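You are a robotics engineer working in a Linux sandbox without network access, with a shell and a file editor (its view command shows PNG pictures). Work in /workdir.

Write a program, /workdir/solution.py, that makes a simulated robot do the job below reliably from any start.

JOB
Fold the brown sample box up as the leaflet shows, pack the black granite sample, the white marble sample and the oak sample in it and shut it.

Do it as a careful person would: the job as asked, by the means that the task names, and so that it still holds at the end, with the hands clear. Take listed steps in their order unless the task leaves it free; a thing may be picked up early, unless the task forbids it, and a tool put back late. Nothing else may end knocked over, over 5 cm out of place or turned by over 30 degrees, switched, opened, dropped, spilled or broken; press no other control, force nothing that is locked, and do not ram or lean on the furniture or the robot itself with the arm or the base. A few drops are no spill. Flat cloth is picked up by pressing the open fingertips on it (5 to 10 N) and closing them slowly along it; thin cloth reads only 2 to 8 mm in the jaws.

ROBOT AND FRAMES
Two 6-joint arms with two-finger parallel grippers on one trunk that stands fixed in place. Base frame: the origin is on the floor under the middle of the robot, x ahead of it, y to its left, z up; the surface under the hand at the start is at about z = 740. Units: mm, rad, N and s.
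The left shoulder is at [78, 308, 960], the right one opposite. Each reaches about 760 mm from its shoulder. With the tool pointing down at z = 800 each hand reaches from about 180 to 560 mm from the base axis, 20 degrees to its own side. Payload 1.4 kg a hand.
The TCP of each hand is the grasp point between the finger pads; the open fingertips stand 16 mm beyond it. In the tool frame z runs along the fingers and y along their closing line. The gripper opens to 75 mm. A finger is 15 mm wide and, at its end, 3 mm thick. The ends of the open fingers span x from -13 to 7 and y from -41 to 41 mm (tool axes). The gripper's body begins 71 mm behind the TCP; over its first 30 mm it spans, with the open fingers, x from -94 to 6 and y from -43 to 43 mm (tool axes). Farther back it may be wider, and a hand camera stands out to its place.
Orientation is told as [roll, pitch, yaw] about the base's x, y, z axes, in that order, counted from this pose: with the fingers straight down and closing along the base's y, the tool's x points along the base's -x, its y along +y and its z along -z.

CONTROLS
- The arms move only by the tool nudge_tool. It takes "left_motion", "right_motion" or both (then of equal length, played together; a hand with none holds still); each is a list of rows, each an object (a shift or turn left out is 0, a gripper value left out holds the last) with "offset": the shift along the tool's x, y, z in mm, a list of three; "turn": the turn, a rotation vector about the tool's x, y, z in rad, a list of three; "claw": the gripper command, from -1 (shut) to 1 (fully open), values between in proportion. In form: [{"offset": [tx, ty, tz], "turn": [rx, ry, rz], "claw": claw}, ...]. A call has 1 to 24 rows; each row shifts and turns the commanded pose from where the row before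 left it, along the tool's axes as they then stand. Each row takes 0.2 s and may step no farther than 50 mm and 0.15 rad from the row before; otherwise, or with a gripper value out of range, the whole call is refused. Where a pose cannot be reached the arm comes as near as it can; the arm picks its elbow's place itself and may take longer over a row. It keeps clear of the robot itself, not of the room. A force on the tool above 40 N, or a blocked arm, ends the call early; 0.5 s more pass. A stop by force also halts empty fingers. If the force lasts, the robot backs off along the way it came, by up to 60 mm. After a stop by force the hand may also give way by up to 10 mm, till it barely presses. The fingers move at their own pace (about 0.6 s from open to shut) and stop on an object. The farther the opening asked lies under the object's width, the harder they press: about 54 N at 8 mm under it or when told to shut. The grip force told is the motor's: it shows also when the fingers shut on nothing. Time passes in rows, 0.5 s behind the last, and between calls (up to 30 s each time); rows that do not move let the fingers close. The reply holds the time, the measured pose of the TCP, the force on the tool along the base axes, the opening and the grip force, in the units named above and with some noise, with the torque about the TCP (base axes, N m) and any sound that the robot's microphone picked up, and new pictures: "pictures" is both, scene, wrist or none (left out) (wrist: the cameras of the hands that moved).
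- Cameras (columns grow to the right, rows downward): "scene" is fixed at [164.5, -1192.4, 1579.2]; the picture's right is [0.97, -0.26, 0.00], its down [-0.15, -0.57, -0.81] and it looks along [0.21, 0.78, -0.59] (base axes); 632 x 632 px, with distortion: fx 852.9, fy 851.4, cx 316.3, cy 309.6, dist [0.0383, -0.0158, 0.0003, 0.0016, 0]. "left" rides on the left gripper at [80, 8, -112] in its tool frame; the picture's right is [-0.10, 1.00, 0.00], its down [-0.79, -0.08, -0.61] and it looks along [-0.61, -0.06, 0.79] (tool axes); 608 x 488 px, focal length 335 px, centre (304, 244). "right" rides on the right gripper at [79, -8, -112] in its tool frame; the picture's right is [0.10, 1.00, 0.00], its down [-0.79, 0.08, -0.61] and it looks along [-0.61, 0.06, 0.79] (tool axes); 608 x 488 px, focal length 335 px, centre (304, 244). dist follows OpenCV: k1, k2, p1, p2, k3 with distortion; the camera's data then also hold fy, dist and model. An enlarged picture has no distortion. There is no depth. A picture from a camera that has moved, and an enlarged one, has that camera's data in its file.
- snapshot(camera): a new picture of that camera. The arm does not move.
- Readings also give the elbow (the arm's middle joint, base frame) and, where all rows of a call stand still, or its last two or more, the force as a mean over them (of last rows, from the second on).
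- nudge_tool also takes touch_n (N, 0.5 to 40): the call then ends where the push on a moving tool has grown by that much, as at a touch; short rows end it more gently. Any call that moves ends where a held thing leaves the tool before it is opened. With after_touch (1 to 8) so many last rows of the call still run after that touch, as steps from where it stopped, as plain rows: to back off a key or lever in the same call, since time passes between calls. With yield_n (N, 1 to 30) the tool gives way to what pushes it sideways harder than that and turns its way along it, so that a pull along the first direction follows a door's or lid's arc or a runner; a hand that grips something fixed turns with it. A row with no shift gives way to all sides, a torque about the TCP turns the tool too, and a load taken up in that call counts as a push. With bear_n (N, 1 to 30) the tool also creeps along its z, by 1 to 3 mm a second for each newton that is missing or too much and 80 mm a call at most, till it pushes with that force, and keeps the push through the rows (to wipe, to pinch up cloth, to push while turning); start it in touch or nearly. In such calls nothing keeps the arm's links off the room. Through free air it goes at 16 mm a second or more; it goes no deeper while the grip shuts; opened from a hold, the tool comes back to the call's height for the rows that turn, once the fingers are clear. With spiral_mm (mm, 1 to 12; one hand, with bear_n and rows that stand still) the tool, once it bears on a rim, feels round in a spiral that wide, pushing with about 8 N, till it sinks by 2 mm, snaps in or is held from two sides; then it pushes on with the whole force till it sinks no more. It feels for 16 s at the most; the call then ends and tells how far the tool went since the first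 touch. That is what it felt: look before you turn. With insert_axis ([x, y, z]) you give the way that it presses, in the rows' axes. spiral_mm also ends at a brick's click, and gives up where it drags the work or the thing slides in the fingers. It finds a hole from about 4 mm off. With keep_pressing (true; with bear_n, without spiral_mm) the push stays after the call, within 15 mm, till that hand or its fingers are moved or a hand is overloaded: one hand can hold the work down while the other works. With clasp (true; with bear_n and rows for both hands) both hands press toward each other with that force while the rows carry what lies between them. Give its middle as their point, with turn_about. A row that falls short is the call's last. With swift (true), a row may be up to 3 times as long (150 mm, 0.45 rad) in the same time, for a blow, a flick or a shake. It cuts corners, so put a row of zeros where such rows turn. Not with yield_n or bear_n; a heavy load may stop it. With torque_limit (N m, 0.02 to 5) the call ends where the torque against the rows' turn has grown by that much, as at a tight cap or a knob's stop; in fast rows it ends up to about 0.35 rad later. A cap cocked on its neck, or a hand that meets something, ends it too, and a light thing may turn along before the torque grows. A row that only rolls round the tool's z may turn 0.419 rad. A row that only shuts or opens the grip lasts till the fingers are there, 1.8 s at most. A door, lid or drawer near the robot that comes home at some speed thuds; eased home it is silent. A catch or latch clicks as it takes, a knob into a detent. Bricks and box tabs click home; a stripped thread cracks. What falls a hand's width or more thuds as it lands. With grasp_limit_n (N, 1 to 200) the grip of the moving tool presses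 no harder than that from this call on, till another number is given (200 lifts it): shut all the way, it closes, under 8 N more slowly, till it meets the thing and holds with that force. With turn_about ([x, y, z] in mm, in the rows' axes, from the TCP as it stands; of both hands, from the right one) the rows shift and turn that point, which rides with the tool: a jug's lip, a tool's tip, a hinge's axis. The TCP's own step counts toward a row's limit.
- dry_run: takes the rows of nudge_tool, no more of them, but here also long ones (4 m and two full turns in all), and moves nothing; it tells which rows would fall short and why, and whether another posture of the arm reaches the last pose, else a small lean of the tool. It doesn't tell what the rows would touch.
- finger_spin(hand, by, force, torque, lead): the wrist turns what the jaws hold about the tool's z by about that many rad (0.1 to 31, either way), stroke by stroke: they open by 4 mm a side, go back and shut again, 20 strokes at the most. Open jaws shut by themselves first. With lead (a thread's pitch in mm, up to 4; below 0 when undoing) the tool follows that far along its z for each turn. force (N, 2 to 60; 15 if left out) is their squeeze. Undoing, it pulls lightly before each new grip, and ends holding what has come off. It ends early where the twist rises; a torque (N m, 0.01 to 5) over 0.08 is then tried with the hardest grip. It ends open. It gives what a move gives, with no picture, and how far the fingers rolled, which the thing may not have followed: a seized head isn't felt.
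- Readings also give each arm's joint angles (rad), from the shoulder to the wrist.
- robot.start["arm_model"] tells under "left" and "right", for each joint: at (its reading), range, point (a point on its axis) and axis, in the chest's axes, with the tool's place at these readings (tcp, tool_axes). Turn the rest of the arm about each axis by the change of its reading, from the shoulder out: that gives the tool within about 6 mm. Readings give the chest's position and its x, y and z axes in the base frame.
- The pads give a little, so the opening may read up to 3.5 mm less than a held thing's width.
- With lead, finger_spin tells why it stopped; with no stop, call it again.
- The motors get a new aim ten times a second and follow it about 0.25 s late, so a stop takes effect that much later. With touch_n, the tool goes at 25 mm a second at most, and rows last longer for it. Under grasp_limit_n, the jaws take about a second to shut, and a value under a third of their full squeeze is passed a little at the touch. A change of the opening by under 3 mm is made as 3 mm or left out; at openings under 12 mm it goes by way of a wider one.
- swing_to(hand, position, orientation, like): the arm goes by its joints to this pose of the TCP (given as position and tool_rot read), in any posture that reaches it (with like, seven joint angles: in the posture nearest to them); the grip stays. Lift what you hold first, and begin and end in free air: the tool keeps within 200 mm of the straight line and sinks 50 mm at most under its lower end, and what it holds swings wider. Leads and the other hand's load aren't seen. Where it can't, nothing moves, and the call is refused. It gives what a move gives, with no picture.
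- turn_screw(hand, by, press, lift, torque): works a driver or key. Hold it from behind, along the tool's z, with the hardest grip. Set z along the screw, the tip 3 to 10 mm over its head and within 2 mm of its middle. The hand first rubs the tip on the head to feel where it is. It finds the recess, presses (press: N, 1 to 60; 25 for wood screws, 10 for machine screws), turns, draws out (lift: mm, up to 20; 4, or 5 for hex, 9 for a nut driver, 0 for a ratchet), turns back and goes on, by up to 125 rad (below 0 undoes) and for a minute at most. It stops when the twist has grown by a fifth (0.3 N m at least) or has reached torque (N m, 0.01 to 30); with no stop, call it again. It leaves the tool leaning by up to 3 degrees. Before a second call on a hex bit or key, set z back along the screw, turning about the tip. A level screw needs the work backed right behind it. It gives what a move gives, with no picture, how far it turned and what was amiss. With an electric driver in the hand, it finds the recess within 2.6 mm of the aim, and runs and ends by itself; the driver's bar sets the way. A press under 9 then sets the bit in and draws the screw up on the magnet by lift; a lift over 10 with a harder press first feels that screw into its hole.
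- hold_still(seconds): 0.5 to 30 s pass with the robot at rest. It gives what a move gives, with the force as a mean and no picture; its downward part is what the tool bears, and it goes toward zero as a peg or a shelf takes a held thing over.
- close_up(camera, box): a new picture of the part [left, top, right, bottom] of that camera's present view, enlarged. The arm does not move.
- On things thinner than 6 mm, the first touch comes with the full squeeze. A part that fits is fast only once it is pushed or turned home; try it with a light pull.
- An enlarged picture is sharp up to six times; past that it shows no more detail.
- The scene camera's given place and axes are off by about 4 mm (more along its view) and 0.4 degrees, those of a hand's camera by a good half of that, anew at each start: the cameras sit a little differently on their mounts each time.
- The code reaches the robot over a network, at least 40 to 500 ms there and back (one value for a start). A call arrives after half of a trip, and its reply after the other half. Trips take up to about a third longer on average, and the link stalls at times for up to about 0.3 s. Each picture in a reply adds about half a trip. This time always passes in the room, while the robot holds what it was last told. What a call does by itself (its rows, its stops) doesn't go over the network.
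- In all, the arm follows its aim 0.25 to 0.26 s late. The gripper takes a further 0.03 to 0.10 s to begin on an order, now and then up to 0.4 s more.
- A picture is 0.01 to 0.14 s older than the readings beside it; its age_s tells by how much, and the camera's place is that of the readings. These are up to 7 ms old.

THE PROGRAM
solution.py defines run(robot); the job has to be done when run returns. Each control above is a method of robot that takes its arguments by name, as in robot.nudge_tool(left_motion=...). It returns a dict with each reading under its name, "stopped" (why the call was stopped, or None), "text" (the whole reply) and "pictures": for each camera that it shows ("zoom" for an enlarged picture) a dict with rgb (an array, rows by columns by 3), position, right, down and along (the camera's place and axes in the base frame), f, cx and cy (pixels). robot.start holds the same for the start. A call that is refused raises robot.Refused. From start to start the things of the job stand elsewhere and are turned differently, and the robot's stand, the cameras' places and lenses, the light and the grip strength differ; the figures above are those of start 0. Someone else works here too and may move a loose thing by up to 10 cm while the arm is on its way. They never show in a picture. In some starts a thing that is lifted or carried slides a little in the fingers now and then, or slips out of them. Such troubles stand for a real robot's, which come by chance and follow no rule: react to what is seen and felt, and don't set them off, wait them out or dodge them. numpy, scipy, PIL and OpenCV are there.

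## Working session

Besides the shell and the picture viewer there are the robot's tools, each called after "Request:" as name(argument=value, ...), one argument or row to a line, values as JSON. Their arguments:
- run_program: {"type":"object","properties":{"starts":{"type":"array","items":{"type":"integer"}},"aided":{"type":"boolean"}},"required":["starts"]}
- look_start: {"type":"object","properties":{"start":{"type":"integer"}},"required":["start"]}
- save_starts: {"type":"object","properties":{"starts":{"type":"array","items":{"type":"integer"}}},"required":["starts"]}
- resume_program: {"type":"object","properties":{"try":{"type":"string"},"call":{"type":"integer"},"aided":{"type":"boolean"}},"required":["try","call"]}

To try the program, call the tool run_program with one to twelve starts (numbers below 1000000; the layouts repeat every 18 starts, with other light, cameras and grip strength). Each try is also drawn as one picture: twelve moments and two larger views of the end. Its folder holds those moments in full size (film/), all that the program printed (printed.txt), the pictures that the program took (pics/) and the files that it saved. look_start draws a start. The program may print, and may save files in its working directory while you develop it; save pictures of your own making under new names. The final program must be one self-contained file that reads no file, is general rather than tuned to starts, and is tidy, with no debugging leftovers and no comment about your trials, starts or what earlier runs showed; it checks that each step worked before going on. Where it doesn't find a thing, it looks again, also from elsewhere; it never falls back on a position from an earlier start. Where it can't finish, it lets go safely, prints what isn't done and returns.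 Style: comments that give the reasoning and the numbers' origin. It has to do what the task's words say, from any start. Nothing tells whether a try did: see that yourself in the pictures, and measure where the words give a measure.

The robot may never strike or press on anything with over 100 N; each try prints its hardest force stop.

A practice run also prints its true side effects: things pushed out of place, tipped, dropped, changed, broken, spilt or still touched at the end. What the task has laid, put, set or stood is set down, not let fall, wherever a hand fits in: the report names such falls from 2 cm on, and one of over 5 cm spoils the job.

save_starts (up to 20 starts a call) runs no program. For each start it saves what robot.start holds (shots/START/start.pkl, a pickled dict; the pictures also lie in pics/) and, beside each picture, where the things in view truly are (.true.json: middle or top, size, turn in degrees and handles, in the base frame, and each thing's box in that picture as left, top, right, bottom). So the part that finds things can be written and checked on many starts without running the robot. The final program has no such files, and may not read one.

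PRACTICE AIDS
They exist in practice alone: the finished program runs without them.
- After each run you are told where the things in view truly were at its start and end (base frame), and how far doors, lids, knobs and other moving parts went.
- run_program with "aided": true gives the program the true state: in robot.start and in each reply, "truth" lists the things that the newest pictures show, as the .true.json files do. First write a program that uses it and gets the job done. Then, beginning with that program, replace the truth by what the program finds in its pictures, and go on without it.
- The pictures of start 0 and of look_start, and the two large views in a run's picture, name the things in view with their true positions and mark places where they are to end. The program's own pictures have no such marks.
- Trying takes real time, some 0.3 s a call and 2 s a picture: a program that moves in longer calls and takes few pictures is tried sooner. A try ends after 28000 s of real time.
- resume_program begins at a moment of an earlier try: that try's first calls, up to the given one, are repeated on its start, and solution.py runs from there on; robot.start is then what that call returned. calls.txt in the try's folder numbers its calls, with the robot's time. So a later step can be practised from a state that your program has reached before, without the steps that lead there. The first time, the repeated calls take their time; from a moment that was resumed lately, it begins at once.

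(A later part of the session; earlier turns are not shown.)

```bash
cd /workdir && cat src/a_geo.py src/b_arm.py src/c_rig.py
```

```text
import collections
import math
import re

import cv2
import numpy as np
from scipy.ndimage import map_coordinates
from scipy.optimize import least_squares
from scipy.spatial.transform import Rotation

A = np.array
DOWN = np.diag([-1.0, 1.0, -1.0])
HANDS = ("left", "right")
EX, EY, EZ = np.eye(3)


def rv(v):
    """Rotation matrix of a rotation vector."""
    x, y, z = v
    a = math.sqrt(x * x + y * y + z * z)
    if a < 1e-12:
        return np.eye(3)
    K = A([[0, -z, y], [z, 0, -x], [-y, x, 0]]) / a
    return np.eye(3) + math.sin(a) * K + (1 - math.cos(a)) * K @ K


def logr(R):
    """Rotation vector of a rotation matrix."""
    w = A([R[2, 1] - R[1, 2], R[0, 2] - R[2, 0], R[1, 0] - R[0, 1]]) / 2
    s, c = math.sqrt(w @ w), (R[0, 0] + R[1, 1] + R[2, 2] - 1) / 2
    if c < -0.99:
        return Rotation.from_matrix(R).as_rotvec()
    return w if s < 1e-9 else w * math.atan2(s, c) / s


def Rx(deg):
    return rv(EX * math.radians(deg))


def Ry(deg):
    return rv(EY * math.radians(deg))


def Rz(deg):
    return rv(EZ * math.radians(deg))


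def from_rpy(rpy):
    return Rotation.from_euler("xyz", rpy).as_matrix() @ DOWN


def to_rpy(R):
    return Rotation.from_matrix(R @ DOWN).as_euler("xyz")


def unit(v):
    return v / (np.linalg.norm(v, axis=-1, keepdims=True) + 1e-12)


def sind(deg):
    return math.sin(math.radians(deg))


def cosd(deg):
    return math.cos(math.radians(deg))


def cross(a, b):
    return a[..., [1, 2, 0]] * b[..., [2, 0, 1]] - a[..., [2, 0, 1]] * b[..., [1, 2, 0]]


def rots(axis, deg):
    return Rotation.from_rotvec(np.radians(deg)[..., None] * axis).as_matrix()


def pose_grid(*ranges):
    return np.stack(np.meshgrid(*ranges, indexing="ij"), -1).reshape(-1, len(ranges)).astype(float)


# ---------------------------------------------------------------- one arm
JOINTS = [0, 1, 3, 4, 5, 6]  # the third reading is a dummy
# Link lengths, from robot.start["arm_model"] turned to all-zero readings.
SHOULDER_OUT, SHOULDER_Z, UPPER, FORE, FORE_BEND, WRIST = 20.0, 960.0, 264.0, 252.24, 0.2402, 74.0
ROLL_OFFSET, HAND, TIP = 44.0, 182.3, 16.0
KP = A([80, 80, 80, 10, 10, 10.0])
STICK = np.radians([0.35, 0.5, 0.45, 0.8, 0.8, 0.75])
STICK_PER_NM = np.radians([0, 0.09, 0.09, 0.38, 0.2, 0])
DROOP = np.radians([0, -0.1, 0, 0, 0, 0])
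BACKLASH = np.radians([0.14, 0.05, 0.04, 0.06, 0.10, 0.09])
SAG = np.radians([0, 0.08, 0.1, 0.25, 0.3, 0.1])
MASS = A([1.5, 1.0, 0.45, 0.4, 0.8])
LINK_RADII = A([36.0] * 5 + [46] + [40] + [35] * 5 + [45] + [38, 36, 36])
HAND_BALLS = A([[-44, 0, -181, 34], [-44, 0, -151, 30], [-44, 0, -121, 30]]
               + [[x, y, -94, 13] for x in (-84, -45, -4) for y in (-31, 0, 31)]
               + [[5, 3, -133, 10], [30, 5, -132, 8], [55, 7, -131, 8], [84, 8, -133, 18]], float)
FINGER_BALLS = A([[0, 1, -4, 4], [-4, 2, -16, 8], [-12, 3, -36, 13], [-6, 8, -64, 13], [-36, 8, -60, 14], [-62, 9, -73, 11],
                  [-84, 9, -76, 10]], float)


def dot(a, b):
    return (a * b).sum(-1)


class Arm:
    """Kinematics; poses are those of the point midway between the fingertips. All of it takes stacks of poses."""

    def __init__(self, name, start):
        self.name, self.side = name, 1 if name == "left" else -1
        self.base = A([60.0, 300.0 * self.side, SHOULDER_Z])
        self.lim = A(start["arm_model"][name]["range"])[JOINTS]
        self.lim[2, 0] = 0.45
        cam = start["pictures"][name]
        R = from_rpy(start[name + "_tool_rot"])
        self.cam_p = R.T @ (cam["position"] - A(start[name + "_position"])) - TIP * EZ
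        U, _, V = np.linalg.svd(R.T @ np.c_[cam["right"], cam["down"], cam["along"]])
        self.cam_R, self.f, self.centre = U @ V, cam["f"], A([cam["cx"], cam["cy"]])
        self.shape = cam["rgb"].shape[:2]
        self.cal, self.cast = np.zeros(21), np.zeros(2)
        self.lag = np.zeros(6)
        self.q = A(start["arm_model"][name]["at"])[JOINTS]
        self.claw = 1.0
        self.read(start)
        self.resync()

    def resync(self):
        self.cmd, self.aim, self.way, self.flex = self.q.copy(), self.q.copy(), np.zeros(6), np.zeros(6)
        self.trim = np.zeros((2, 6))
        self.synced, self.push = False, None

    def chain(self, q):
        """Tip, tool axes, and each joint's point and axis."""
        s = -self.side
        q = [q[..., i, None] for i in range(6)]
        out = np.cos(s * q[0]) * EX + np.sin(s * q[0]) * EY
        ey = np.cos(s * q[0]) * EY - np.sin(s * q[0]) * EX

        def way(a):
            return out * np.sin(a) + EZ * np.cos(a)
        pitch = q[1] + q[2] + q[3]
        P1 = self.base + SHOULDER_OUT * out
        P2 = P1 + UPPER * way(q[1])
        P3 = P2 + FORE * way(q[1] + q[2] - FORE_BEND)
        P4 = P3 + WRIST * way(pitch)
        ex = way(pitch + math.pi / 2)
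        z = s * np.cos(q[4]) * ey + np.sin(q[4]) * way(pitch)
        x = ex * np.cos(q[5]) + s * cross(z, ex) * np.sin(q[5])
        return (P4 + ROLL_OFFSET * x + HAND * z, np.stack([x, cross(z, x), z], -1),
                np.stack([self.base + 0 * out, P1, P2, P3, P4, P4], -2), np.stack([s * EZ + 0 * out, ey, ey, ey, s * ex, s * z], -2))

    def fk(self, q):
        return self.chain(q)[:2]

    def jac(self, q):
        p, R, P, W = self.chain(q)
        return np.vstack([cross(W, p - P).T, W.T])

    def weight(self, q):
        """The torques (N m) of the links' weight."""
        p, R, P, W = self.chain(q)
        com = np.concatenate([(P[..., 1:5, :] + P[..., 2:6, :]) / 2, (p + R @ [-44, 0, -116])[..., None, :]], -2)
        above = np.triu(np.ones((6, 6)))[:, 1:] * MASS * 9.81e-3
        d = above @ com - above.sum(1)[:, None] * P
        return W[..., 1] * d[..., 0] - W[..., 0] * d[..., 1]

    def bend(self, q, cal=None):
        """What the true joint angles have over the read ones: offsets, and sag under the links' weight."""
        cal = self.cal if cal is None else cal
        return cal[:6] + SAG * self.weight(q) * (1 + cal[[12, 12, 13, 14, 14, 14]])

    def true(self, q=None, cal=None):
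        """The pose that the fingertips truly have at these readings, or now."""
        q = self.q + self.lag - self.flex if q is None else q
        cal = self.cal if cal is None else cal
        p, R = self.fk(q + self.bend(q, cal))
        stand = rv(cal[18:])
        return self.base + cal[15:18] + (p - self.base) @ stand.T, stand @ R

    def camera(self, p, R, cal=None):
        cal = self.cal if cal is None else cal
        return p + R @ (self.cam_p + cal[6:9]), R @ rv(cal[9:12]) @ self.cam_R

    def ik(self, p, R):
        """Joint readings that truly give this pose, and how far (rad) they keep from their limits."""
        s, stand = -self.side, rv(self.cal[18:])
        x, z = R[..., 0] @ stand, R[..., 2] @ stand
        w = (p - self.base - self.cal[15:18]) @ stand - ROLL_OFFSET * x - HAND * z
        az = np.arctan2(w[..., 1], w[..., 0])[..., None]
        out, ey = np.cos(az) * EX + np.sin(az) * EY, np.cos(az) * EY - np.sin(az) * EX
        pitch = np.arctan2(dot(z, out), z[..., 2]) % (2 * math.pi)
        ex = out * np.cos(pitch)[..., None] - EZ * np.sin(pitch)[..., None]
        r, h = dot(w, out) - SHOULDER_OUT - WRIST * np.sin(pitch), w[..., 2] - WRIST * np.cos(pitch)
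        c = (r * r + h * h - UPPER ** 2 - FORE ** 2) / (2 * UPPER * FORE)
        elbow = np.arccos(np.clip(c, -1, 1))
        q1 = np.arctan2(r, h) - np.arctan2(FORE * np.sin(elbow), UPPER + FORE * np.cos(elbow))
        q = np.stack([s * az[..., 0], q1, elbow + FORE_BEND, pitch - q1 - elbow - FORE_BEND,
                      np.arccos(np.clip(s * dot(z, ey), -1, 1)), np.arctan2(s * dot(cross(z, ex), x), dot(ex, x))], -1)
        q = q - self.bend(q - self.cal[:6])
        return q, np.minimum(q - self.lim[:, 0], self.lim[:, 1] - q).min(-1) - np.maximum(c - 1, 0)

    def balls(self, q, width):
        """The arm as spheres (centres, radii): links, wrist motors, gripper, camera, fingers."""
        p, R, P, W = self.chain(q + self.cal[:6])
        P = [P[..., i, None, :] for i in range(6)]
        fore, t = P[3] - P[2], np.linspace(0, 1, 7)[:, None]
        knee = P[3] - 245 / FORE * (fore * math.cos(FORE_BEND) + cross(W[..., 2, None, :], fore) * math.sin(FORE_BEND))
        motor = W[..., 4, None, :] * self.side
        finger = FINGER_BALLS + [0, width / 2, 0, 0]
        hand = np.vstack([HAND_BALLS * [1, self.side, 1, 1], finger, finger * [1, -1, 1, 1]])
        C = np.concatenate([P[1] + t[1:] * (P[2] - P[1]), knee + t * (P[3] - knee), (P[3] + P[4]) / 2 + 20 * motor,
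                            P[4] + 39 * motor, P[4] + 64 * motor, hand[:, :3] @ np.swapaxes(R, -1, -2) + p[..., None, :]], -2)
        return C, np.r_[LINK_RADII, hand[:, 3]]

    def read(self, reply):
        # The pose is told more finely than the joint angles, so it refines them.
        q = A(reply[self.name + "_joint angles"])[JOINTS]
        p, R = self.fk(q)
        told = from_rpy(reply[self.name + "_tool_rot"])
        w = A([1, 1, 1, 500, 500, 500.0]) / 0.25
        e = np.r_[A(reply[self.name + "_position"]) + TIP * told[:, 2] - p, logr(told @ R.T)] * w
        J = self.jac(q) * w[:, None]
        q = q + np.linalg.solve(J.T @ J + np.eye(6) / 0.001 ** 2, J.T @ e)
        self.lag = np.clip(self.lag - (q - self.q), -BACKLASH, BACKLASH)
        self.q = q
        self.width = reply[self.name + "_grip_width"]
        self.grip = reply[self.name + "_finger_force"]
        self.force = A(reply[self.name + "_wrist_force"])

    def tip(self):
        return self.true()[0]

    def load(self, q, push):
        """Joint torques (N m) with which the tip pushes so (N, and N mm)."""
        return np.zeros(6) if push is None else self.jac(q)[:len(push)].T @ push * 1e-3

    def pressing(self, q, force):
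        """The joint command with which the tip presses down so hard at q: it is what the robot checks for collisions."""
        p, R, P, W = self.chain(q)
        return q - force * 1e-3 * cross(W, p[..., None, :] - P)[..., 2] / KP

    def command(self, q, push):
        """Joint command that brings the joints to q against their friction while the tip pushes."""
        torque = self.load(q, push)
        flex = 0.4 * SAG * torque
        self.way = np.clip(self.way + (q + flex - self.aim - self.flex) / np.radians(0.06), -1, 1)
        self.aim, self.flex = q, flex
        stick = STICK + STICK_PER_NM * np.abs(torque - self.weight(q))
        trim = (self.trim[0] * (1 - self.way) + self.trim[1] * (1 + self.way)) / 2
        cmd = q + flex + self.way * stick + trim + DROOP + torque / KP
        return np.clip(cmd, self.lim[:, 0] - [0, 0, 0.12, 0, 0, 0] + 0.01, self.lim[:, 1] - 0.01)

    def rows(self, q, claw):
        """The rows of nudge_tool that lead from each of these joint commands to the next."""
        p, R = self.fk(q)
        p = p - TIP * R[..., 2]
        return [{"offset": ((p[k + 1] - p[k]) @ R[k]).tolist(), "turn": logr(R[k].T @ R[k + 1]).tolist(), "claw": float(claw)}
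                for k in range(len(q) - 1)]

    def learn(self):
        """At rest in free air: what a joint lacks of its aim it will lack again nearby, when it goes the same way."""
        lack = np.clip(self.aim - self.q, -0.015, 0.015)
        self.trim += np.outer([1, 1], lack) * np.where(np.outer([-1, 1], self.way) > -0.5, 1, 0.3)
        self.aim = self.aim - lack


# ---------------------------------------------------------------- both arms
TABLE = 740.0


def block(centre, half, R=np.eye(3)):
    return A(centre, float), A(half, float), R


PLATE = block([-20, 0, 822], [199, 450, 42])  # what the arms stand on, as far out as dry_run keeps the hands from it


PACE = A([400, 400, 400, 300, 250, 250])


def claw_of(width):
    return width / 37.5 - 1


def other(h):
    return "left" if h == "right" else "right"


class Failed(Exception):
    pass


class Moved(Exception):
    pass


class Rig:
    def __init__(self, robot):
        self.robot = robot
        self.arms = {h: Arm(h, robot.start) for h in HANDS}
        self.blocks = []
        self.rng = np.random.default_rng(0)
        self.box = self.firm = self.clear = None
        self.samples, self.loose, self.done, self.tries = {}, {}, set(), collections.Counter()
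        self.clicked = self.rechecked = False

    def call(self, name, **kw):
        r = getattr(self.robot, name)(**kw)
        if "left_position" in r:
            for arm in self.arms.values():
                arm.read(r)
            self.clicked |= "click" in r["text"]
        return r

    def anchor(self, h):
        """Rows are relative to a commanded pose that is never told; swing_to sets it outright."""
        arm = self.arms[h]
        q = arm.q.copy()
        p, R = arm.fk(q)
        try:
            self.call("swing_to", hand=h, position=(p - TIP * R[:, 2]).tolist(), orientation=to_rpy(R).tolist(),
                      like=np.insert(q, 2, 0).tolist())
        except self.robot.Refused:
            return
        arm.resync()
        arm.cmd, arm.synced = q, True

    def play(self, tracks, rest=1, holding=False, **kw):
        """tracks: hand -> list of (joints, claw, push), one a row. Tells whether all of it was played."""
        n = max(len(t) for t in tracks.values()) + rest
        tracks = {h: list(t) + [t[-1]] * (n - len(t)) for h, t in tracks.items()}
        cmds = {}
        for h, t in tracks.items():
            arm = self.arms[h]
            cmds[h] = A([arm.cmd] + [arm.command(q, f) for q, c, f in t])
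            arm.cmd, arm.claw, arm.push = cmds[h][-1], *t[-1][1:]
        rows, step_of = {h: [] for h in tracks}, []
        for i in range(n):
            for parts in range(1, 99):
                new = {h: self.arms[h].rows(np.linspace(q[i], q[i + 1], parts + 1), tracks[h][i][1]) for h, q in cmds.items()}
                if all(np.linalg.norm(r["offset"]) < 48 and np.linalg.norm(r["turn"]) < 0.145 for rs in new.values() for r in rs):
                    break
            step_of += [i] * parts
            for h in tracks:
                rows[h] += new[h]
        size = math.ceil(len(step_of) / math.ceil(len(step_of) / 24))
        for i in range(0, len(step_of), size):
            r = self.call("nudge_tool", **{h + "_motion": rs[i:i + size] for h, rs in rows.items()}, **kw)
            if r["stopped"] or "out of reach" in r["text"]:
                pressing = {h: [(arm.aim, arm.claw, arm.push)] for h, arm in self.arms.items() if arm.push is not None}
                for arm in self.arms.values():
                    arm.resync()
                if "left the tool" not in r["text"]:
                    raise Failed("the move was cut short")
                if holding:
                    return False
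                row = re.search(r"in row (\d+)", r["text"])
                k = step_of[min(i + (int(row[1]) - 1 if row else size), len(step_of) - 1)]
                return self.play(pressing | {h: t[k:] for h, t in tracks.items()}, rest=0, **kw)
        return True

    def line(self, h, poses, step=8.0, claw=None, push=None):
        """Track that takes the fingertips in straight lines through poses [(tip, R), ...]."""
        arm = self.arms[h]
        p, R = arm.true(arm.aim)
        claw = arm.claw if claw is None else claw
        ps, Rs = [], []
        for p1, R1 in poses:
            w = logr(R1 @ R.T)
            n = max(1, math.ceil(max(np.linalg.norm(p1 - p), np.linalg.norm(w) * 200) / step - 0.01))
            ps += [p + (p1 - p) * k / n for k in range(1, n + 1)]
            Rs += [rv(w * k / n) @ R for k in range(1, n + 1)]
            p, R = A(p1, float), R1
        q = arm.ik(A(ps), A(Rs))[0]
        return [(qk, claw, push) for qk in np.clip(q, arm.lim[:, 0], arm.lim[:, 1])]

    def go(self, h, p, R, step=8.0, claw=None, push=None, **kw):
        return self.play({h: self.line(h, [(A(p, float), R)], step, claw, push)}, **kw)

    def gap(self, h, q, width, others=None, blocks=(), fingers=True, fixed=True):
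        """Least distance from the arm at q to the other arm (at others: joints and width), the plate and the blocks."""
        C, r = self.arms[h].balls(q, width)
        mate = self.arms[other(h)]
        out = np.full(C.shape[:-2], 999.0)
        for qo, wo in [(mate.aim, mate.width)] if others is None else others:
            Co, ro = mate.balls(qo, wo)
            d2 = dot(C, C)[..., None] + dot(Co, Co)[..., None, :] - 2 * C @ np.swapaxes(Co, -1, -2)
            out = np.minimum(out, (np.sqrt(np.maximum(d2, 0)) - r[:, None] - ro).min((-1, -2)) - 20)
        n = None if fingers else -2 * len(FINGER_BALLS)
        if fixed:
            shoulder = np.maximum(np.abs(C[..., 13:, :] - self.arms[h].base + 35 * EZ) - 45 * EZ, 0)
            out = np.minimum(out, (np.sqrt(dot(shoulder, shoulder)) - r[13:]).min(-1) - 75)
        for k, (centre, half, R) in enumerate([PLATE, *self.blocks, *blocks] if fixed else []):
            part = slice(6, n if k > len(self.blocks) else None)
            d = np.maximum(np.abs((C[..., part, :] - centre) @ R) - half, 0)
            out = np.minimum(out, (np.sqrt(dot(d, d)) - r[part]).min(-1))
        return out

    def routes(self, h, goal, width, blocks=()):
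        """Joint paths to goal that keep 12 mm clear, or as clear as its ends: straight, or by random via points."""
        arm = self.arms[h]
        start = arm.aim
        blocks = [block([0, 0, TABLE - 20], [2000, 2000, 45]), *blocks]
        need = min(12, self.gap(h, A([start, goal]), width, blocks=blocks).min() - 2)

        def free(a, b):
            t = np.linspace(0, 1, 24)[:, None, None]
            return self.gap(h, a + t * (b - a), width, blocks=blocks).min(0) >= need
        if free(start[None], goal[None])[0]:
            yield [goal]
        for spread in (0.2, 0.35, 0.5, 0.7):
            t = self.rng.uniform(0, 1, (60, 1))
            via = np.clip(start + t * (goal - start) + self.rng.normal(0, spread, (60, 6)), arm.lim[:, 0] + 0.1, arm.lim[:, 1] - 0.1)
            first, second = via[free(start[None], via)], via[free(via, goal[None])]
            options = [[a, goal] for a in first if (a == second).all(1).any()]
            if not options and len(second):
                options = [[a, b, goal] for a in first[:12] for b in second[free(a[None], second)]]
            yield from sorted(options, key=lambda o: np.linalg.norm(np.diff([start] + o, axis=0) * PACE, axis=1).sum())[:3]

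    def travel(self, h, goal, claw=None, blocks=(), rest=1):
        arm = self.arms[h]
        claw = arm.claw if claw is None else claw
        if not arm.synced:
            self.anchor(h)
        arm.trim *= 0.5
        for route in self.routes(h, goal, max(arm.width, (claw + 1) * 37.5), blocks):
            path = [arm.aim]
            for q in route:
                path += list(np.linspace(path[-1], q, 2 + int((np.abs(q - path[-1]) * PACE).max() / 35))[1:])
            few = A([arm.cmd] + path[:0:-math.ceil(len(path) / 24)][::-1])
            if "fall short" not in self.call("dry_run", **{h + "_motion": arm.rows(few, claw)})["text"]:
                return self.play({h: [(q, claw, None) for q in path[1:]]}, rest=rest)
        raise Failed("no free way for the %s arm" % h)

    def error(self, h):
        arm = self.arms[h]
        return arm.tip() - arm.true(arm.aim)[0]
```

```bash
cd /workdir && cat src/d_box.py src/e_vis.py src/f_survey.py
```

```text
# ---------------------------------------------------------------- the box
# Box frame: origin on the table under the middle of the base, y toward the front wall, x away from the robot.
CARD = 3.0
SHAPES = {  # name: parent, middle of the crease, way out from it, outline; all as they lie in the flat blank
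    "base": (None, (0, 0), (0, 1), [(-91.5, -81.5), (91.5, -81.5), (91.5, 81.5), (-91.5, 81.5)]),
    "front": ("base", (0, 81.5), (0, 1), [(-92.5, 81.5), (92.5, 81.5), (92.5, 128.5), (-92.5, 128.5)]),
    "top": ("front", (0, 128.5), (0, 1), [(-88.2, 128.5), (88.2, 128.5), (88.2, 135.5), (-88.2, 135.5)]),
    "inner": ("top", (0, 135.5), (0, 1), [(-88.2, 135.5), (88.2, 135.5), (85.4, 181.3), (-85.4, 181.3)]),
    "back": ("base", (0, -81.5), (0, -1), [(-91, -128.5), (91, -128.5), (91, -81.5), (-91, -81.5)]),
    "lid": ("back", (0, -128.5), (0, -1), [(-86.8, -281.8), (86.8, -281.8), (86.8, -128.5), (-86.8, -128.5)]),
    "flap": ("lid", (0, -281.8), (0, -1), [(-70, -319.6), (70, -319.6), (81.5, -281.8), (-81.5, -281.8)]),
    "far side": ("base", (91.5, 0), (1, 0), [(91.5, -78.5), (138, -78.5), (138, 78.5), (91.5, 78.5)]),
    "far front ear": ("far side", (115, 78), (0, 1), [(94.6, 78), (136, 78), (136, 119), (126, 138.8), (94.6, 138.8)]),
    "far back ear": ("far side", (115, -78), (0, -1), [(94.6, -131.5), (126, -131.5), (136, -112.5), (136, -78), (94.6, -78)]),
    "far wing": ("lid", (86.5, -205), (1, 0), [(86.5, -275), (125, -259.8), (125, -177.3), (119.3, -165.6), (110.3, -150.5),
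                                               (102, -140.5), (93.3, -135.2), (86.5, -135)]),
}
for _name, (_parent, _at, _out, _outline) in list(SHAPES.items()):
    if "far" in _name:
        SHAPES[_name.replace("far", "near")] = (_parent.replace("far", "near"), (-_at[0], _at[1]), (-_out[0], _out[1]),
                                                [(-x, y) for x, y in _outline[::-1]])


class Panel:
    """A panel's own axes: u out from its crease, v along the crease, w the way it folds (the face inside the box)."""

    def __init__(self, name):
        self.parent, at, out, outline = SHAPES[name]
        self.at = A([*at, CARD / 2])
        self.axes = np.c_[A([*out, 0.0]), A([-out[1], out[0], 0.0]), EZ]
        self.outline = (A(outline) - at) @ self.axes[:2, :2]
        self.lo, self.hi = self.outline.min(0), self.outline.max(0)
        self.length = self.hi[0]


PANELS = {name: Panel(name) for name in SHAPES}
NAMES = list(PANELS)
SIDES, WINGS = ("far side", "near side"), ("far wing", "near wing")
EARS = ("far back ear", "near back ear", "far front ear", "near front ear")
LATCHED = {"front": 89.4, "top": 88, "inner": 91.5, "far side": 89, "near side": 89, "far front ear": 90, "near front ear": 90}


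class Box:
    """Where the box stands (x, y, turn in degrees) and how far each crease is folded."""

    def __init__(self, pose, angles=None):
        self.pose = A(pose, float)
        self.angles = {name: 0.0 for name in PANELS} | (angles or {})
        self.o, self.R = A([pose[0], pose[1], TABLE]), Rz(pose[2])
        self.frames = {}
        for name, panel in PANELS.items():
            if panel.parent:
                o, R = self.frames[panel.parent]
                parent = PANELS[panel.parent]
                o, R = o + R @ ((panel.at - parent.at) @ parent.axes), R @ parent.axes.T
            else:
                o, R = self.o + panel.at, self.R
            self.frames[name] = o, R @ panel.axes @ Ry(-self.angles[name])
        self.origins, self.axes = (A(part) for part in zip(*self.frames.values()))

    def folded(self, angles):
        return Box(self.pose, self.angles | angles)

    def at(self, x, y, z=0.0):
        return self.o + self.R @ [x, y, z]

    def on(self, name, u, v=0.0, w=0.0):
        o, R = self.frames[name]
        return o + R @ [u, v, w]

    def blocks(self, without=()):
        """The panels that stand up from the table."""
        out = []
        for name, panel in PANELS.items():
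            if name not in without and self.on(name, panel.length)[2] > TABLE + 8:
                out.append(block(self.on(name, *(panel.lo + panel.hi) / 2), [*(panel.hi - panel.lo) / 2, CARD / 2], self.frames[name][1]))
        return out


# ---------------------------------------------------------------- pictures
# Corners of a finger, from the middle of its tip's inner edge, and the gripper's body in the right hand's picture.
FINGER_HULL = A([(6.5, 0, 0), (6.5, 3, 0), (-6.2, 0, 0), (-93, 0, -67), (6.5, 0, -87), (6.5, 22, -65), (6.5, 26, -90)])
BODY_IN_PICTURE = A([(15, 372), (285, 358), (295, 400), (500, 400), (500, 488), (15, 488)])
PLATE_POINTS = pose_grid(range(-156, 165, 20), range(-420, 421, 20), (800, 850))
CARD_OVER_TABLE = 0.565  # in log(red / blue); a camera's colour cast shifts both alike


class Camera:
    """A hand's camera at a posture of its arm."""

    def __init__(self, rig, h, q):
        self.arm, self.mate = rig.arms[h], rig.arms[other(h)]
        self.q, self.width, self.mate_q, self.mate_width = q, self.arm.width, self.mate.q, self.mate.width
        self.f, self.centre = self.arm.f, self.arm.centre
        self.place()

    def place(self):
        """Place the camera by the arm's calibration as it now is, and mark what the robot itself hides."""
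        self.tip, R = self.arm.true(self.q)
        self.p, self.R = self.arm.camera(self.tip, R)
        self.home = self.p, self.R
        hidden = np.zeros(self.arm.shape, np.uint8)
        cv2.fillPoly(hidden, [BODY_IN_PICTURE if self.arm.side < 0 else BODY_IN_PICTURE * [-1, 1] + [608, 0]], 1)
        for side in (1, -1):
            corners = self.project(self.tip + ((FINGER_HULL + [0, self.width / 2, 0]) * [1, side, 1]) @ R.T)
            cv2.fillConvexPoly(hidden, cv2.convexHull(corners.astype(np.int32)), 1)
        for centre, radius in zip(*self.mate.balls(self.mate_q, self.mate_width)):
            depth = (centre - self.p) @ self.R[:, 2]
            if depth > 30:
                cv2.circle(hidden, self.project(centre).astype(int), int((radius + 5) * self.f / depth), 1, -1)
        ahead = PLATE_POINTS[(PLATE_POINTS - self.p) @ self.R[:, 2] > 10]
        if len(ahead):
            cv2.fillConvexPoly(hidden, cv2.convexHull(self.project(ahead).astype(np.int32)), 1)
        self.open = 1 - cv2.dilate(hidden, np.ones((13, 13), np.uint8))

    def project(self, P):
        d = (P - self.p) @ self.R
        return self.centre + self.f * d[..., :2] / np.maximum(d[..., 2:], 5)

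    def at(self, field, P):
        """A field's pixels at points of the room; 0 outside the picture."""
        u, v = np.moveaxis(np.clip(self.project(P), -1, 2000).astype(int), -1, 0)
        inside = (u > 0) & (v > 0) & (u < field.shape[1]) & (v < field.shape[0])
        return field[v * inside, u * inside] * inside.reshape(inside.shape + (1,) * (field.ndim - 2))

    def move(self, shift, turn):
        self.p, self.R = self.tip + shift + rv(turn) @ (self.p - self.tip), rv(turn) @ self.R


class View(Camera):
    """A picture from a hand's camera, taken now."""

    def __init__(self, rig, h):
        self.rgb = rig.call("snapshot", camera=h)["pictures"][h]["rgb"]
        super().__init__(rig, h, rig.arms[h].q + rig.arms[h].lag)

    def place(self):
        super().place()
        colour = cv2.GaussianBlur(self.rgb.astype(np.float32), (0, 0), 0.7) + 8
        red, green, blue = np.moveaxis(colour, -1, 0)
        # In strong light the red channel is full before the others; card and table both have green^2 = 1.12 red blue.
        red = np.where(red > 256, np.maximum(red, green * green / blue / 1.12), red)
        self.light = green
        self.warmth = np.log(red / blue) - self.arm.cast[0]
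        self.green = cv2.GaussianBlur(np.log(green * green / red / blue), (0, 0), 2) - self.arm.cast[1]
        self.brown = red - blue * math.exp(self.arm.cast[0])
        self.card = np.clip((self.warmth - CARD_OVER_TABLE / 2) / 0.12, -1, 1) * self.open
        self.table = (np.abs(self.warmth) < 0.25) & (self.green > -0.045) & (self.open > 0)


def placed(poses, P):
    """Points of a thing at the origin, for each of a stack of poses (x, y, degrees)."""
    flat = P.reshape(-1, 3) @ np.swapaxes(rots(EZ, poses[:, 2]), 1, 2) + (poses * [1, 1, 0])[:, None]
    return flat.reshape(len(poses), *P.shape)


def search(parts, poses, step, size):
    """The pose at which outlines best part a colour from its surroundings, from coarse to fine, and its score.

    parts: (view, field that is +1 on the colour and -1 off it, outline points, their outward normals).
    """
    while True:
        score = 0
        for view, field, P, N in parts:
            k = max(1, int(step / 6))
            points = np.vstack([P[::k] - step * N[::k], P[::k] + step * N[::k]])
            signs = np.repeat([k, -k], len(points) // 2)
            score = score + np.concatenate([view.at(field, placed(some, points)) @ signs
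                                            for some in np.array_split(poses, 1 + len(poses) // 1000)])
        if step < 4:
            return poses[score.argmax()], score.max()
        step /= 2
        near = pose_grid(*[(-1, 0, 1)] * 3) * [step, step, math.degrees(step / size)]
        poses = np.unique((poses[np.argsort(-score)[:int(4 * step)], None] + near).reshape(-1, 3).round(3), axis=0)


# ---------------------------------------------------------------- seeing the box
def edge_points():
    """Every 6 mm round each panel: the panel, the panel whose crease this is (0 at a cut edge), place, outward normal."""
    rows = []
    for k, (name, panel) in enumerate(PANELS.items()):
        creases = [(j, p) for j, p in enumerate(PANELS.values()) if p.parent == name or (j == k and p.parent)]
        for a, b in zip(panel.outline, np.roll(panel.outline, -1, 0)):
            length, t = np.linalg.norm(b - a), unit(b - a)
            n = A([t[1], -t[0]]) * np.sign(A([t[1], -t[0]]) @ (a - panel.outline.mean(0)))
            for s in np.linspace(3, length - 3, max(1, int(length / 6))):
                u, v = a + s * t
                crease = 0
                for j, p in creases:
                    uj, vj, _ = (panel.at + panel.axes @ [u, v, 0] - p.at) @ p.axes
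                    if abs(uj) < 0.8 and p.lo[1] < vj < p.hi[1]:
                        crease = j
                tab = name == "inner" and n[0] > 0.9 and 33.5 < abs(v) < 67
                rows.append((k, crease, u + 3.2 * tab, v, 0, *n, 0))
    rows = A(rows)
    return rows[:, 0].astype(int), rows[:, 1].astype(int), rows[:, 2:5], rows[:, 5:]


def half_planes(outline):
    hull = cv2.convexHull(outline.astype(np.float32))[:, 0].astype(float)
    t = unit(np.roll(hull, -1, 0) - hull)
    n = np.c_[t[:, 1], -t[:, 0]]
    n *= np.sign(dot(n, hull - hull.mean(0)))[:, None]
    return np.resize(np.c_[n, -dot(n, hull)], (8, 3))


def lineage(name):
    return [name] + lineage(PANELS[name].parent) if PANELS[name].parent else []


EDGE_PANEL, EDGE_CREASE, EDGE_AT, EDGE_OUT = edge_points()
ALL = np.full(len(NAMES), True)
BOUNDS = A([half_planes(panel.outline) for panel in PANELS.values()])
MOVES_WITH = A([[crease in lineage(name) for crease in NAMES] for name in NAMES])


def first_hit(box, eye, P, own):
    """How far along the rays from the eye to P (1 at P) a panel other than their own is met; inf if none is."""
    e = np.einsum("kij,ki->kj", box.axes, eye - box.origins)[:, None]
    d = (P - eye) @ box.axes
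    t = -e[..., 2] / (d[..., 2] + 1e-9)
    hit = e + t[..., None] * d
    hit[..., 2] = 1
    inside = ((hit @ np.swapaxes(BOUNDS, 1, 2)).max(-1) < 0.5) & (t > 0)
    inside[own, np.arange(len(P))] = False
    return np.where(inside, t, np.inf).min(0)


class Edges:
    """The edge points of some panels (a mask) as a view should show them."""

    def __init__(self, view, box, panels=ALL):
        i = np.nonzero(panels[EDGE_PANEL])[0]
        self.view, self.box, self.panel = view, box, EDGE_PANEL[i]
        axes = box.axes[self.panel]
        middle = box.origins[self.panel] + np.einsum("nij,nj->ni", axes, EDGE_AT[i])
        self.N, normal, ray = np.einsum("nij,nj->ni", axes, EDGE_OUT[i]), axes[..., 2], middle - view.p
        aside = unit(cross(cross(normal, self.N), ray))
        aside *= np.sign(dot(aside, self.N))[:, None]
        self.backed = first_hit(box, view.p, middle + 5 * aside, self.panel) < np.inf
        # Against the table the brown ends with the face that is turned to the camera, for a cut edge is dark.
        dark_line = self.backed & (dot(self.N, ray) < 0)
        self.P = middle - (CARD / 2 * np.sign(dot(normal, ray)) * ~dark_line)[:, None] * normal
        self.uv = view.project(self.P)
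        self.n = unit(view.project(self.P + aside) - self.uv)
        self.within = A([self.P - 3 * self.N, self.P - 3 * self.N - 3 * aside])
        covered = first_hit(box, view.p, self.P - aside, self.panel) < 1 - 4 / np.linalg.norm(ray, axis=1)
        crease = EDGE_CREASE[i] > 0
        self.seen = ~covered & ~(crease & self.backed) & (view.at(view.open, self.P + 3 * aside) > 0) & (view.at(view.open, self.P - 3 * aside) > 0)

    def match(self, reach):
        """For the seen points: the strongest step in brown within reach (pixels), and how far out it lies."""
        uv, n, view = self.uv[self.seen], self.n[self.seen], self.view
        s = np.arange(-reach - 1, reach + 1.01, 0.5)
        q = (uv[:, None] + s[:, None] * n[:, None] - 0.5)[..., ::-1].transpose(2, 0, 1)
        value = map_coordinates(view.brown, q, order=1, mode="nearest")
        step, s = (value[:, :-4] - value[:, 4:]) / (value.max(1, keepdims=True).clip(0) + 25), s[2:-2]
        step = np.where(self.backed[self.seen, None], np.abs(step), step) * map_coordinates(view.open, q, order=0)[:, 2:-2]
        step *= 1 - 0.3 * (s / reach) ** 2
        best = step.max(1)
        w = np.maximum(0, step - 0.6 * best[:, None]) * (np.abs(s - s[step.argmax(1)][:, None]) < 2)
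        return best, dot(w, s) / (w.sum(1) + 1e-9)

    def support(self, reach=2.5):
        """For each point: up to 1 where the picture shows the edge, below 0 where it doesn't or shows no card."""
        out = 2.0 * np.minimum(self.view.at(self.view.card, self.within).max(0), 0)
        out[self.seen] += np.clip(self.match(reach)[0] / 0.08 - 1, -1, 1)
        return out

    def slopes(self):
        """How the seen points move outward in the picture with the box's pose and creases, and with the camera's place."""
        view, box = self.view, self.box
        P, uv, normal = self.P[self.seen], self.uv[self.seen], self.n[self.seen]
        G = np.c_[normal * view.f, -dot(normal, uv - view.centre)] @ view.R.T / ((P - view.p) @ view.R[:, 2:])
        creases = dot(cross(P[:, None] - box.origins, G[:, None]), -box.axes[..., 1]) * MOVES_WITH[self.panel[self.seen]]
        return np.c_[G[:, :2], np.radians(np.c_[cross(P - box.o, G)[:, 2], creases])], -np.c_[G, cross(P - view.tip, G)]

    def noise(self):
        return np.where(self.backed[self.seen], 3.0, 1.0)


def refine(views, box, spread, slack, reaches=(6, 4, 3, 2.5, 2.5), panels=ALL):
    """Fit the box to the pictures' edges (Gauss-Newton). Gives the box and the information matrix of the pictures.

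    spread: how far its pose and its angles may be off; slack: how far each camera may be. The cameras stay where it puts them.
    """
    prior = np.concatenate([spread, *slack]) ** -2.0
    x, n = np.zeros(len(prior)), len(spread)
    start = np.r_[box.pose, list(box.angles.values())]
    for reach in reaches:
        H, g = np.zeros((len(x), len(x))), -prior * x
        for k, view in enumerate(views):
            e = Edges(view, box, panels)
            strength, off = e.match(reach)
            J = np.zeros((len(off), len(x)))
            J[:, :n], J[:, n + 6 * k:n + 6 * k + 6] = e.slopes()
            w = (strength > 0.07) / (e.noise() ** 2 + (off / max(0.6, reach / 4)) ** 2)
            H, g = H + (J.T * w) @ J, g + J.T @ (w * off)
        step = np.linalg.solve(H + np.diag(prior), g)
        x += step
        box = Box((start + x[:n])[:3], dict(zip(NAMES, (start + x[:n])[3:])))
        for k, view in enumerate(views):
            view.move(*step[n + 6 * k:n + 6 * k + 6].reshape(2, 3))
    return box, H


def viewpoints(rig, h, target, distances, blocks, steepest=45, n=2500):
    """Postures from which a hand's camera has the target in the part of its picture that the fingers leave free."""
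    arm, rng = rig.arms[h], rig.rng
    ray = A([-sind(20), 0, cosd(20)])
    R = rots(EZ, rng.uniform(0, 360, n)) @ rots(EY, steepest * rng.uniform(0, 1, n) ** 0.5) @ rots(EZ, rng.uniform(0, 360, n)) @ DOWN @ Ry(20)
    eye = target - rng.uniform(*distances, (n, 1)) * (R @ ray)
    tip = eye - R @ arm.cam_p
    q, room = arm.ik(tip, R)
    q = q[(room > 0.1) & (tip[:, 2] > TABLE + 70) & (q[:, 1] > -0.43) & (q[:, 2] < 2.35)]
    return q[rig.gap(h, q, 75, (), [block([0, 0, TABLE], [2000, 2000, 30]), *blocks]) > 25]


# ---------------------------------------------------------------- the first look round
def rest_pose(rig, h):
    arm = rig.arms[h]
    return arm.ik(A([270, 380 * arm.side, 900.0]), Rz(20 * arm.side) @ DOWN)[0]


def park(rig, h, blocks):
    withdraw(rig, h)
    rig.travel(h, rest_pose(rig, h), blocks=blocks, rest=0)


def move_to(rig, h, q, claw, blocks, rest=1, stay=False):
    """Take an arm to a posture; the other arm makes room first if it is in the way, unless it is to stay."""
    withdraw(rig, h)
    if not stay and rig.gap(h, np.linspace(rig.arms[h].aim, q, 9)[2:], 75, fixed=False).min() < 15:
        if np.abs(rig.arms[other(h)].aim - rest_pose(rig, other(h))).max() > 0.1:
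            park(rig, other(h), blocks)
    rig.travel(h, q, claw, blocks, rest)


def look_from(rig, h, postures, blocks=()):
    """A picture (in a list) from the first of these postures to which there is a way."""
    for q in postures:
        try:
            move_to(rig, h, q, 1.0, blocks, rest=2)
        except Failed:
            continue
        return [View(rig, h)]
    return []


def high_views(rig, h, blocks=()):
    arm, views = rig.arms[h], []
    for inward, pitch in ((0, 0), (45, 0), (40, 28), (0, 28)):
        turn = Rz(-arm.side * inward - 8 * (h == "right"))
        q, room = arm.ik(arm.base + turn @ [255 + pitch, 0, 0] + np.arange(30, -60, -5)[:, None] * EZ, turn @ Ry(-pitch) @ DOWN)
        views += look_from(rig, h, [q[np.argmax(room > 0.05)]], blocks)
    return views


def close_views(rig, h, box, taken):
    """Pictures of the blank from postures that differ as much as they can from one another."""
    views = []
    beyond = [block([footprint(box)[:, 0].max() + 510, 0, TABLE], [500, 2000, 270])]
    for y in (60, -40, -200, 60, -120, 0):
        q = viewpoints(rig, h, box.at(0, y), (230, 340), beyond)
        if len(q):
            apart = np.linalg.norm((q[:, None] - A([view.q for view in taken + views])) * [1, 1, 1, 1, 1.5, 0.6], axis=2).min(1)
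            views += look_from(rig, h, q[np.argsort(-apart)[len(q) // 10:][:3]], beyond)
    return views


def colour_cast(views):
    """The table's warmth and green in one camera: it makes the lower of two peaks as far apart as table and card."""
    warmth, green = np.hstack([A([v.warmth, v.green])[:, (v.open > 0) & (v.light > 90)] for v in views])
    count = cv2.GaussianBlur(np.histogram(warmth, 200, (-0.5, 1.5))[0].astype(float), (1, 0), 0, sigmaY=3)[:, 0]
    apart = round(100 * CARD_OVER_TABLE)
    table = (count[:-apart] * count[apart:]).argmax() / 100 - 0.495
    return A([table, np.percentile(green[np.abs(warmth - table) < 0.15], 70)])


def fingertips(views):
    """Where the open fingers' tips are (tool axes) and where they show: the fingers are what never looks brown."""
    brown, view, found = np.max([v.brown for v in views], axis=0), views[0], []
    R = view.arm.true(view.q)[1]
    for side in (1, -1):
        tip = A([4.8, side * (view.width / 2 + 2), 0])
        u, v = view.project(view.tip + R @ tip).astype(int)
        window = brown[v - 25:v + 30, u - 40:u + 40]
        if np.median(window) > 40:
            finger = window < 0.55 * np.median(window)
            labels = cv2.connectedComponents(finger.astype(np.uint8))[1]
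            rows, columns = np.nonzero(labels == np.bincount(labels[finger], minlength=1).argmax())
            if rows.min() > 0:
                found.append((tip, A([u - 39.5 + columns[rows < rows.min() + 3].mean(), v - 25 + rows.min()])))
    return found


FLAT = np.r_[np.full(3, 1e-3), np.full(len(NAMES), 1e-3)]


def outline_parts(views, box, panels=ALL):
    """The box's outline against the table, in its own frame, for search()."""
    parts = []
    for view in views:
        e = Edges(view, box, panels)
        parts.append((view, view.card, (e.P[~e.backed] - box.o) @ box.R + TABLE * EZ, e.N[~e.backed] @ box.R))
    return parts


def locate_camera(view, box, rough):
    """Move a view's camera to where the flat blank puts it. Gives how many edge points fit (0 if too few) and the information matrix."""
    if rough:
        poses = box.pose + pose_grid(range(-48, 49, 12), range(-48, 49, 12), range(-9, 10, 3))
        seen = Box(search(outline_parts([view], box), poses, 12, 200)[0])
        turn = math.radians(box.pose[2] - seen.pose[2]) * EZ
        view.move(box.o + rv(turn) @ (view.tip - seen.o) - view.tip, turn)
        refine([view], box, FLAT, [np.r_[15, 15, 15, 0.05, 0.05, 0.05]], (20, 14, 10))
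    H = refine([view], box, FLAT, [np.r_[8, 8, 8, 0.03, 0.03, 0.03]], (7, 5, 3, 2.5, 2.5))[1]
    e = Edges(view, box)
    hits = e.support(1.5)[e.seen & ~e.backed] > 0
    return hits.sum() * (hits.sum() > (70 if rough else 40) and hits.mean() > 0.8), H[-6:, -6:]


def find_blank(views):
    """The blank's pose. From afar it looks much the same end for end, so both ways round are fitted closely."""
    parts = outline_parts(views, Box([400, 0, 0]))
    first = search(parts, pose_grid(range(150, 701, 30), range(-500, 501, 30), range(-180, 180, 10)), 28, 200)[0]
    reverse = np.r_[Box(first).at(0, -135)[:2], first[2] - 180 * np.sign(first[2] + 1e-3)]
    second = search(parts, reverse + pose_grid(range(-60, 61, 15), range(-60, 61, 15), range(-10, 11, 5)), 14, 200)[0]
    fits = []
    for pose in (first, second):
        fits.append(sum(locate_camera(view, Box(pose), True)[0] for view in views))
        for view in views:
            view.place()
    return Box((first, second)[np.argmax(fits)]) if max(fits) else None


CAL_SIGMA = np.r_[np.radians([0.7, 1, 1, 2.2, 2, 2]), 2.3, 2.3, 2.3, np.radians([0.25] * 3), 0.5, 0.7, 0.7, 2.7, 2.7, 2.7, np.radians([0.45] * 3)]


def calibrate(rig, views, box, rough):
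    """Fit both arms' joint offsets, sag and camera mounts, and the blank's pose, to where the blank puts the cameras."""
    tips = {h: fingertips([v for v in views if v.arm.name == h]) for h in HANDS}
    shots = []
    for view in views:
        fitting, H = locate_camera(view, box, rough)
        if fitting:
            scatter = np.linalg.inv(H + 1e-6 * np.eye(6)) + np.diag([0.6] * 3 + [0.002] * 3) ** 2
            shots.append((view, np.linalg.cholesky(np.linalg.inv(scatter)).T))

    def misfit(x):
        cal, turn = dict(zip(HANDS, x[:-3].reshape(2, -1))), Rz(x[-1])
        out = []
        for view, weight in shots:
            arm = view.arm
            p, R = arm.camera(*arm.true(view.q, cal[arm.name]), cal[arm.name])
            p, R = (p - box.o - [*x[-3:-1], 0]) @ turn + box.o, turn.T @ R @ view.R.T
            out.append(weight @ np.r_[p + R @ (view.tip - view.p) - view.tip, logr(R)])
        for h in HANDS:
            p, R = rig.arms[h].camera(np.zeros(3), np.eye(3), cal[h])
            for tip, pixel in tips[h]:
                d = (tip - p) @ R
                out.append((views[0].centre + views[0].f * d[:2] / d[2] - pixel) / 1.2)
        return np.concatenate(out + [x[:-3] / np.tile(CAL_SIGMA, 2), x[-3:] / 50])
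    fit = least_squares(misfit, np.r_[rig.arms["left"].cal, rig.arms["right"].cal, 0, 0, 0], loss="soft_l1", f_scale=2.0, x_scale=np.r_[CAL_SIGMA, CAL_SIGMA, 1, 1, 1], ftol=1e-4)
    rig.arms["left"].cal, rig.arms["right"].cal = fit.x[:-3].reshape(2, -1)
    for view in views:
        view.place()
    fitting = [view for (view, weight), misses in zip(shots, fit.fun[:6 * len(shots)].reshape(-1, 6)) if np.abs(misses).max() < 5]
    return Box(box.pose + fit.x[-3:]), fitting
```

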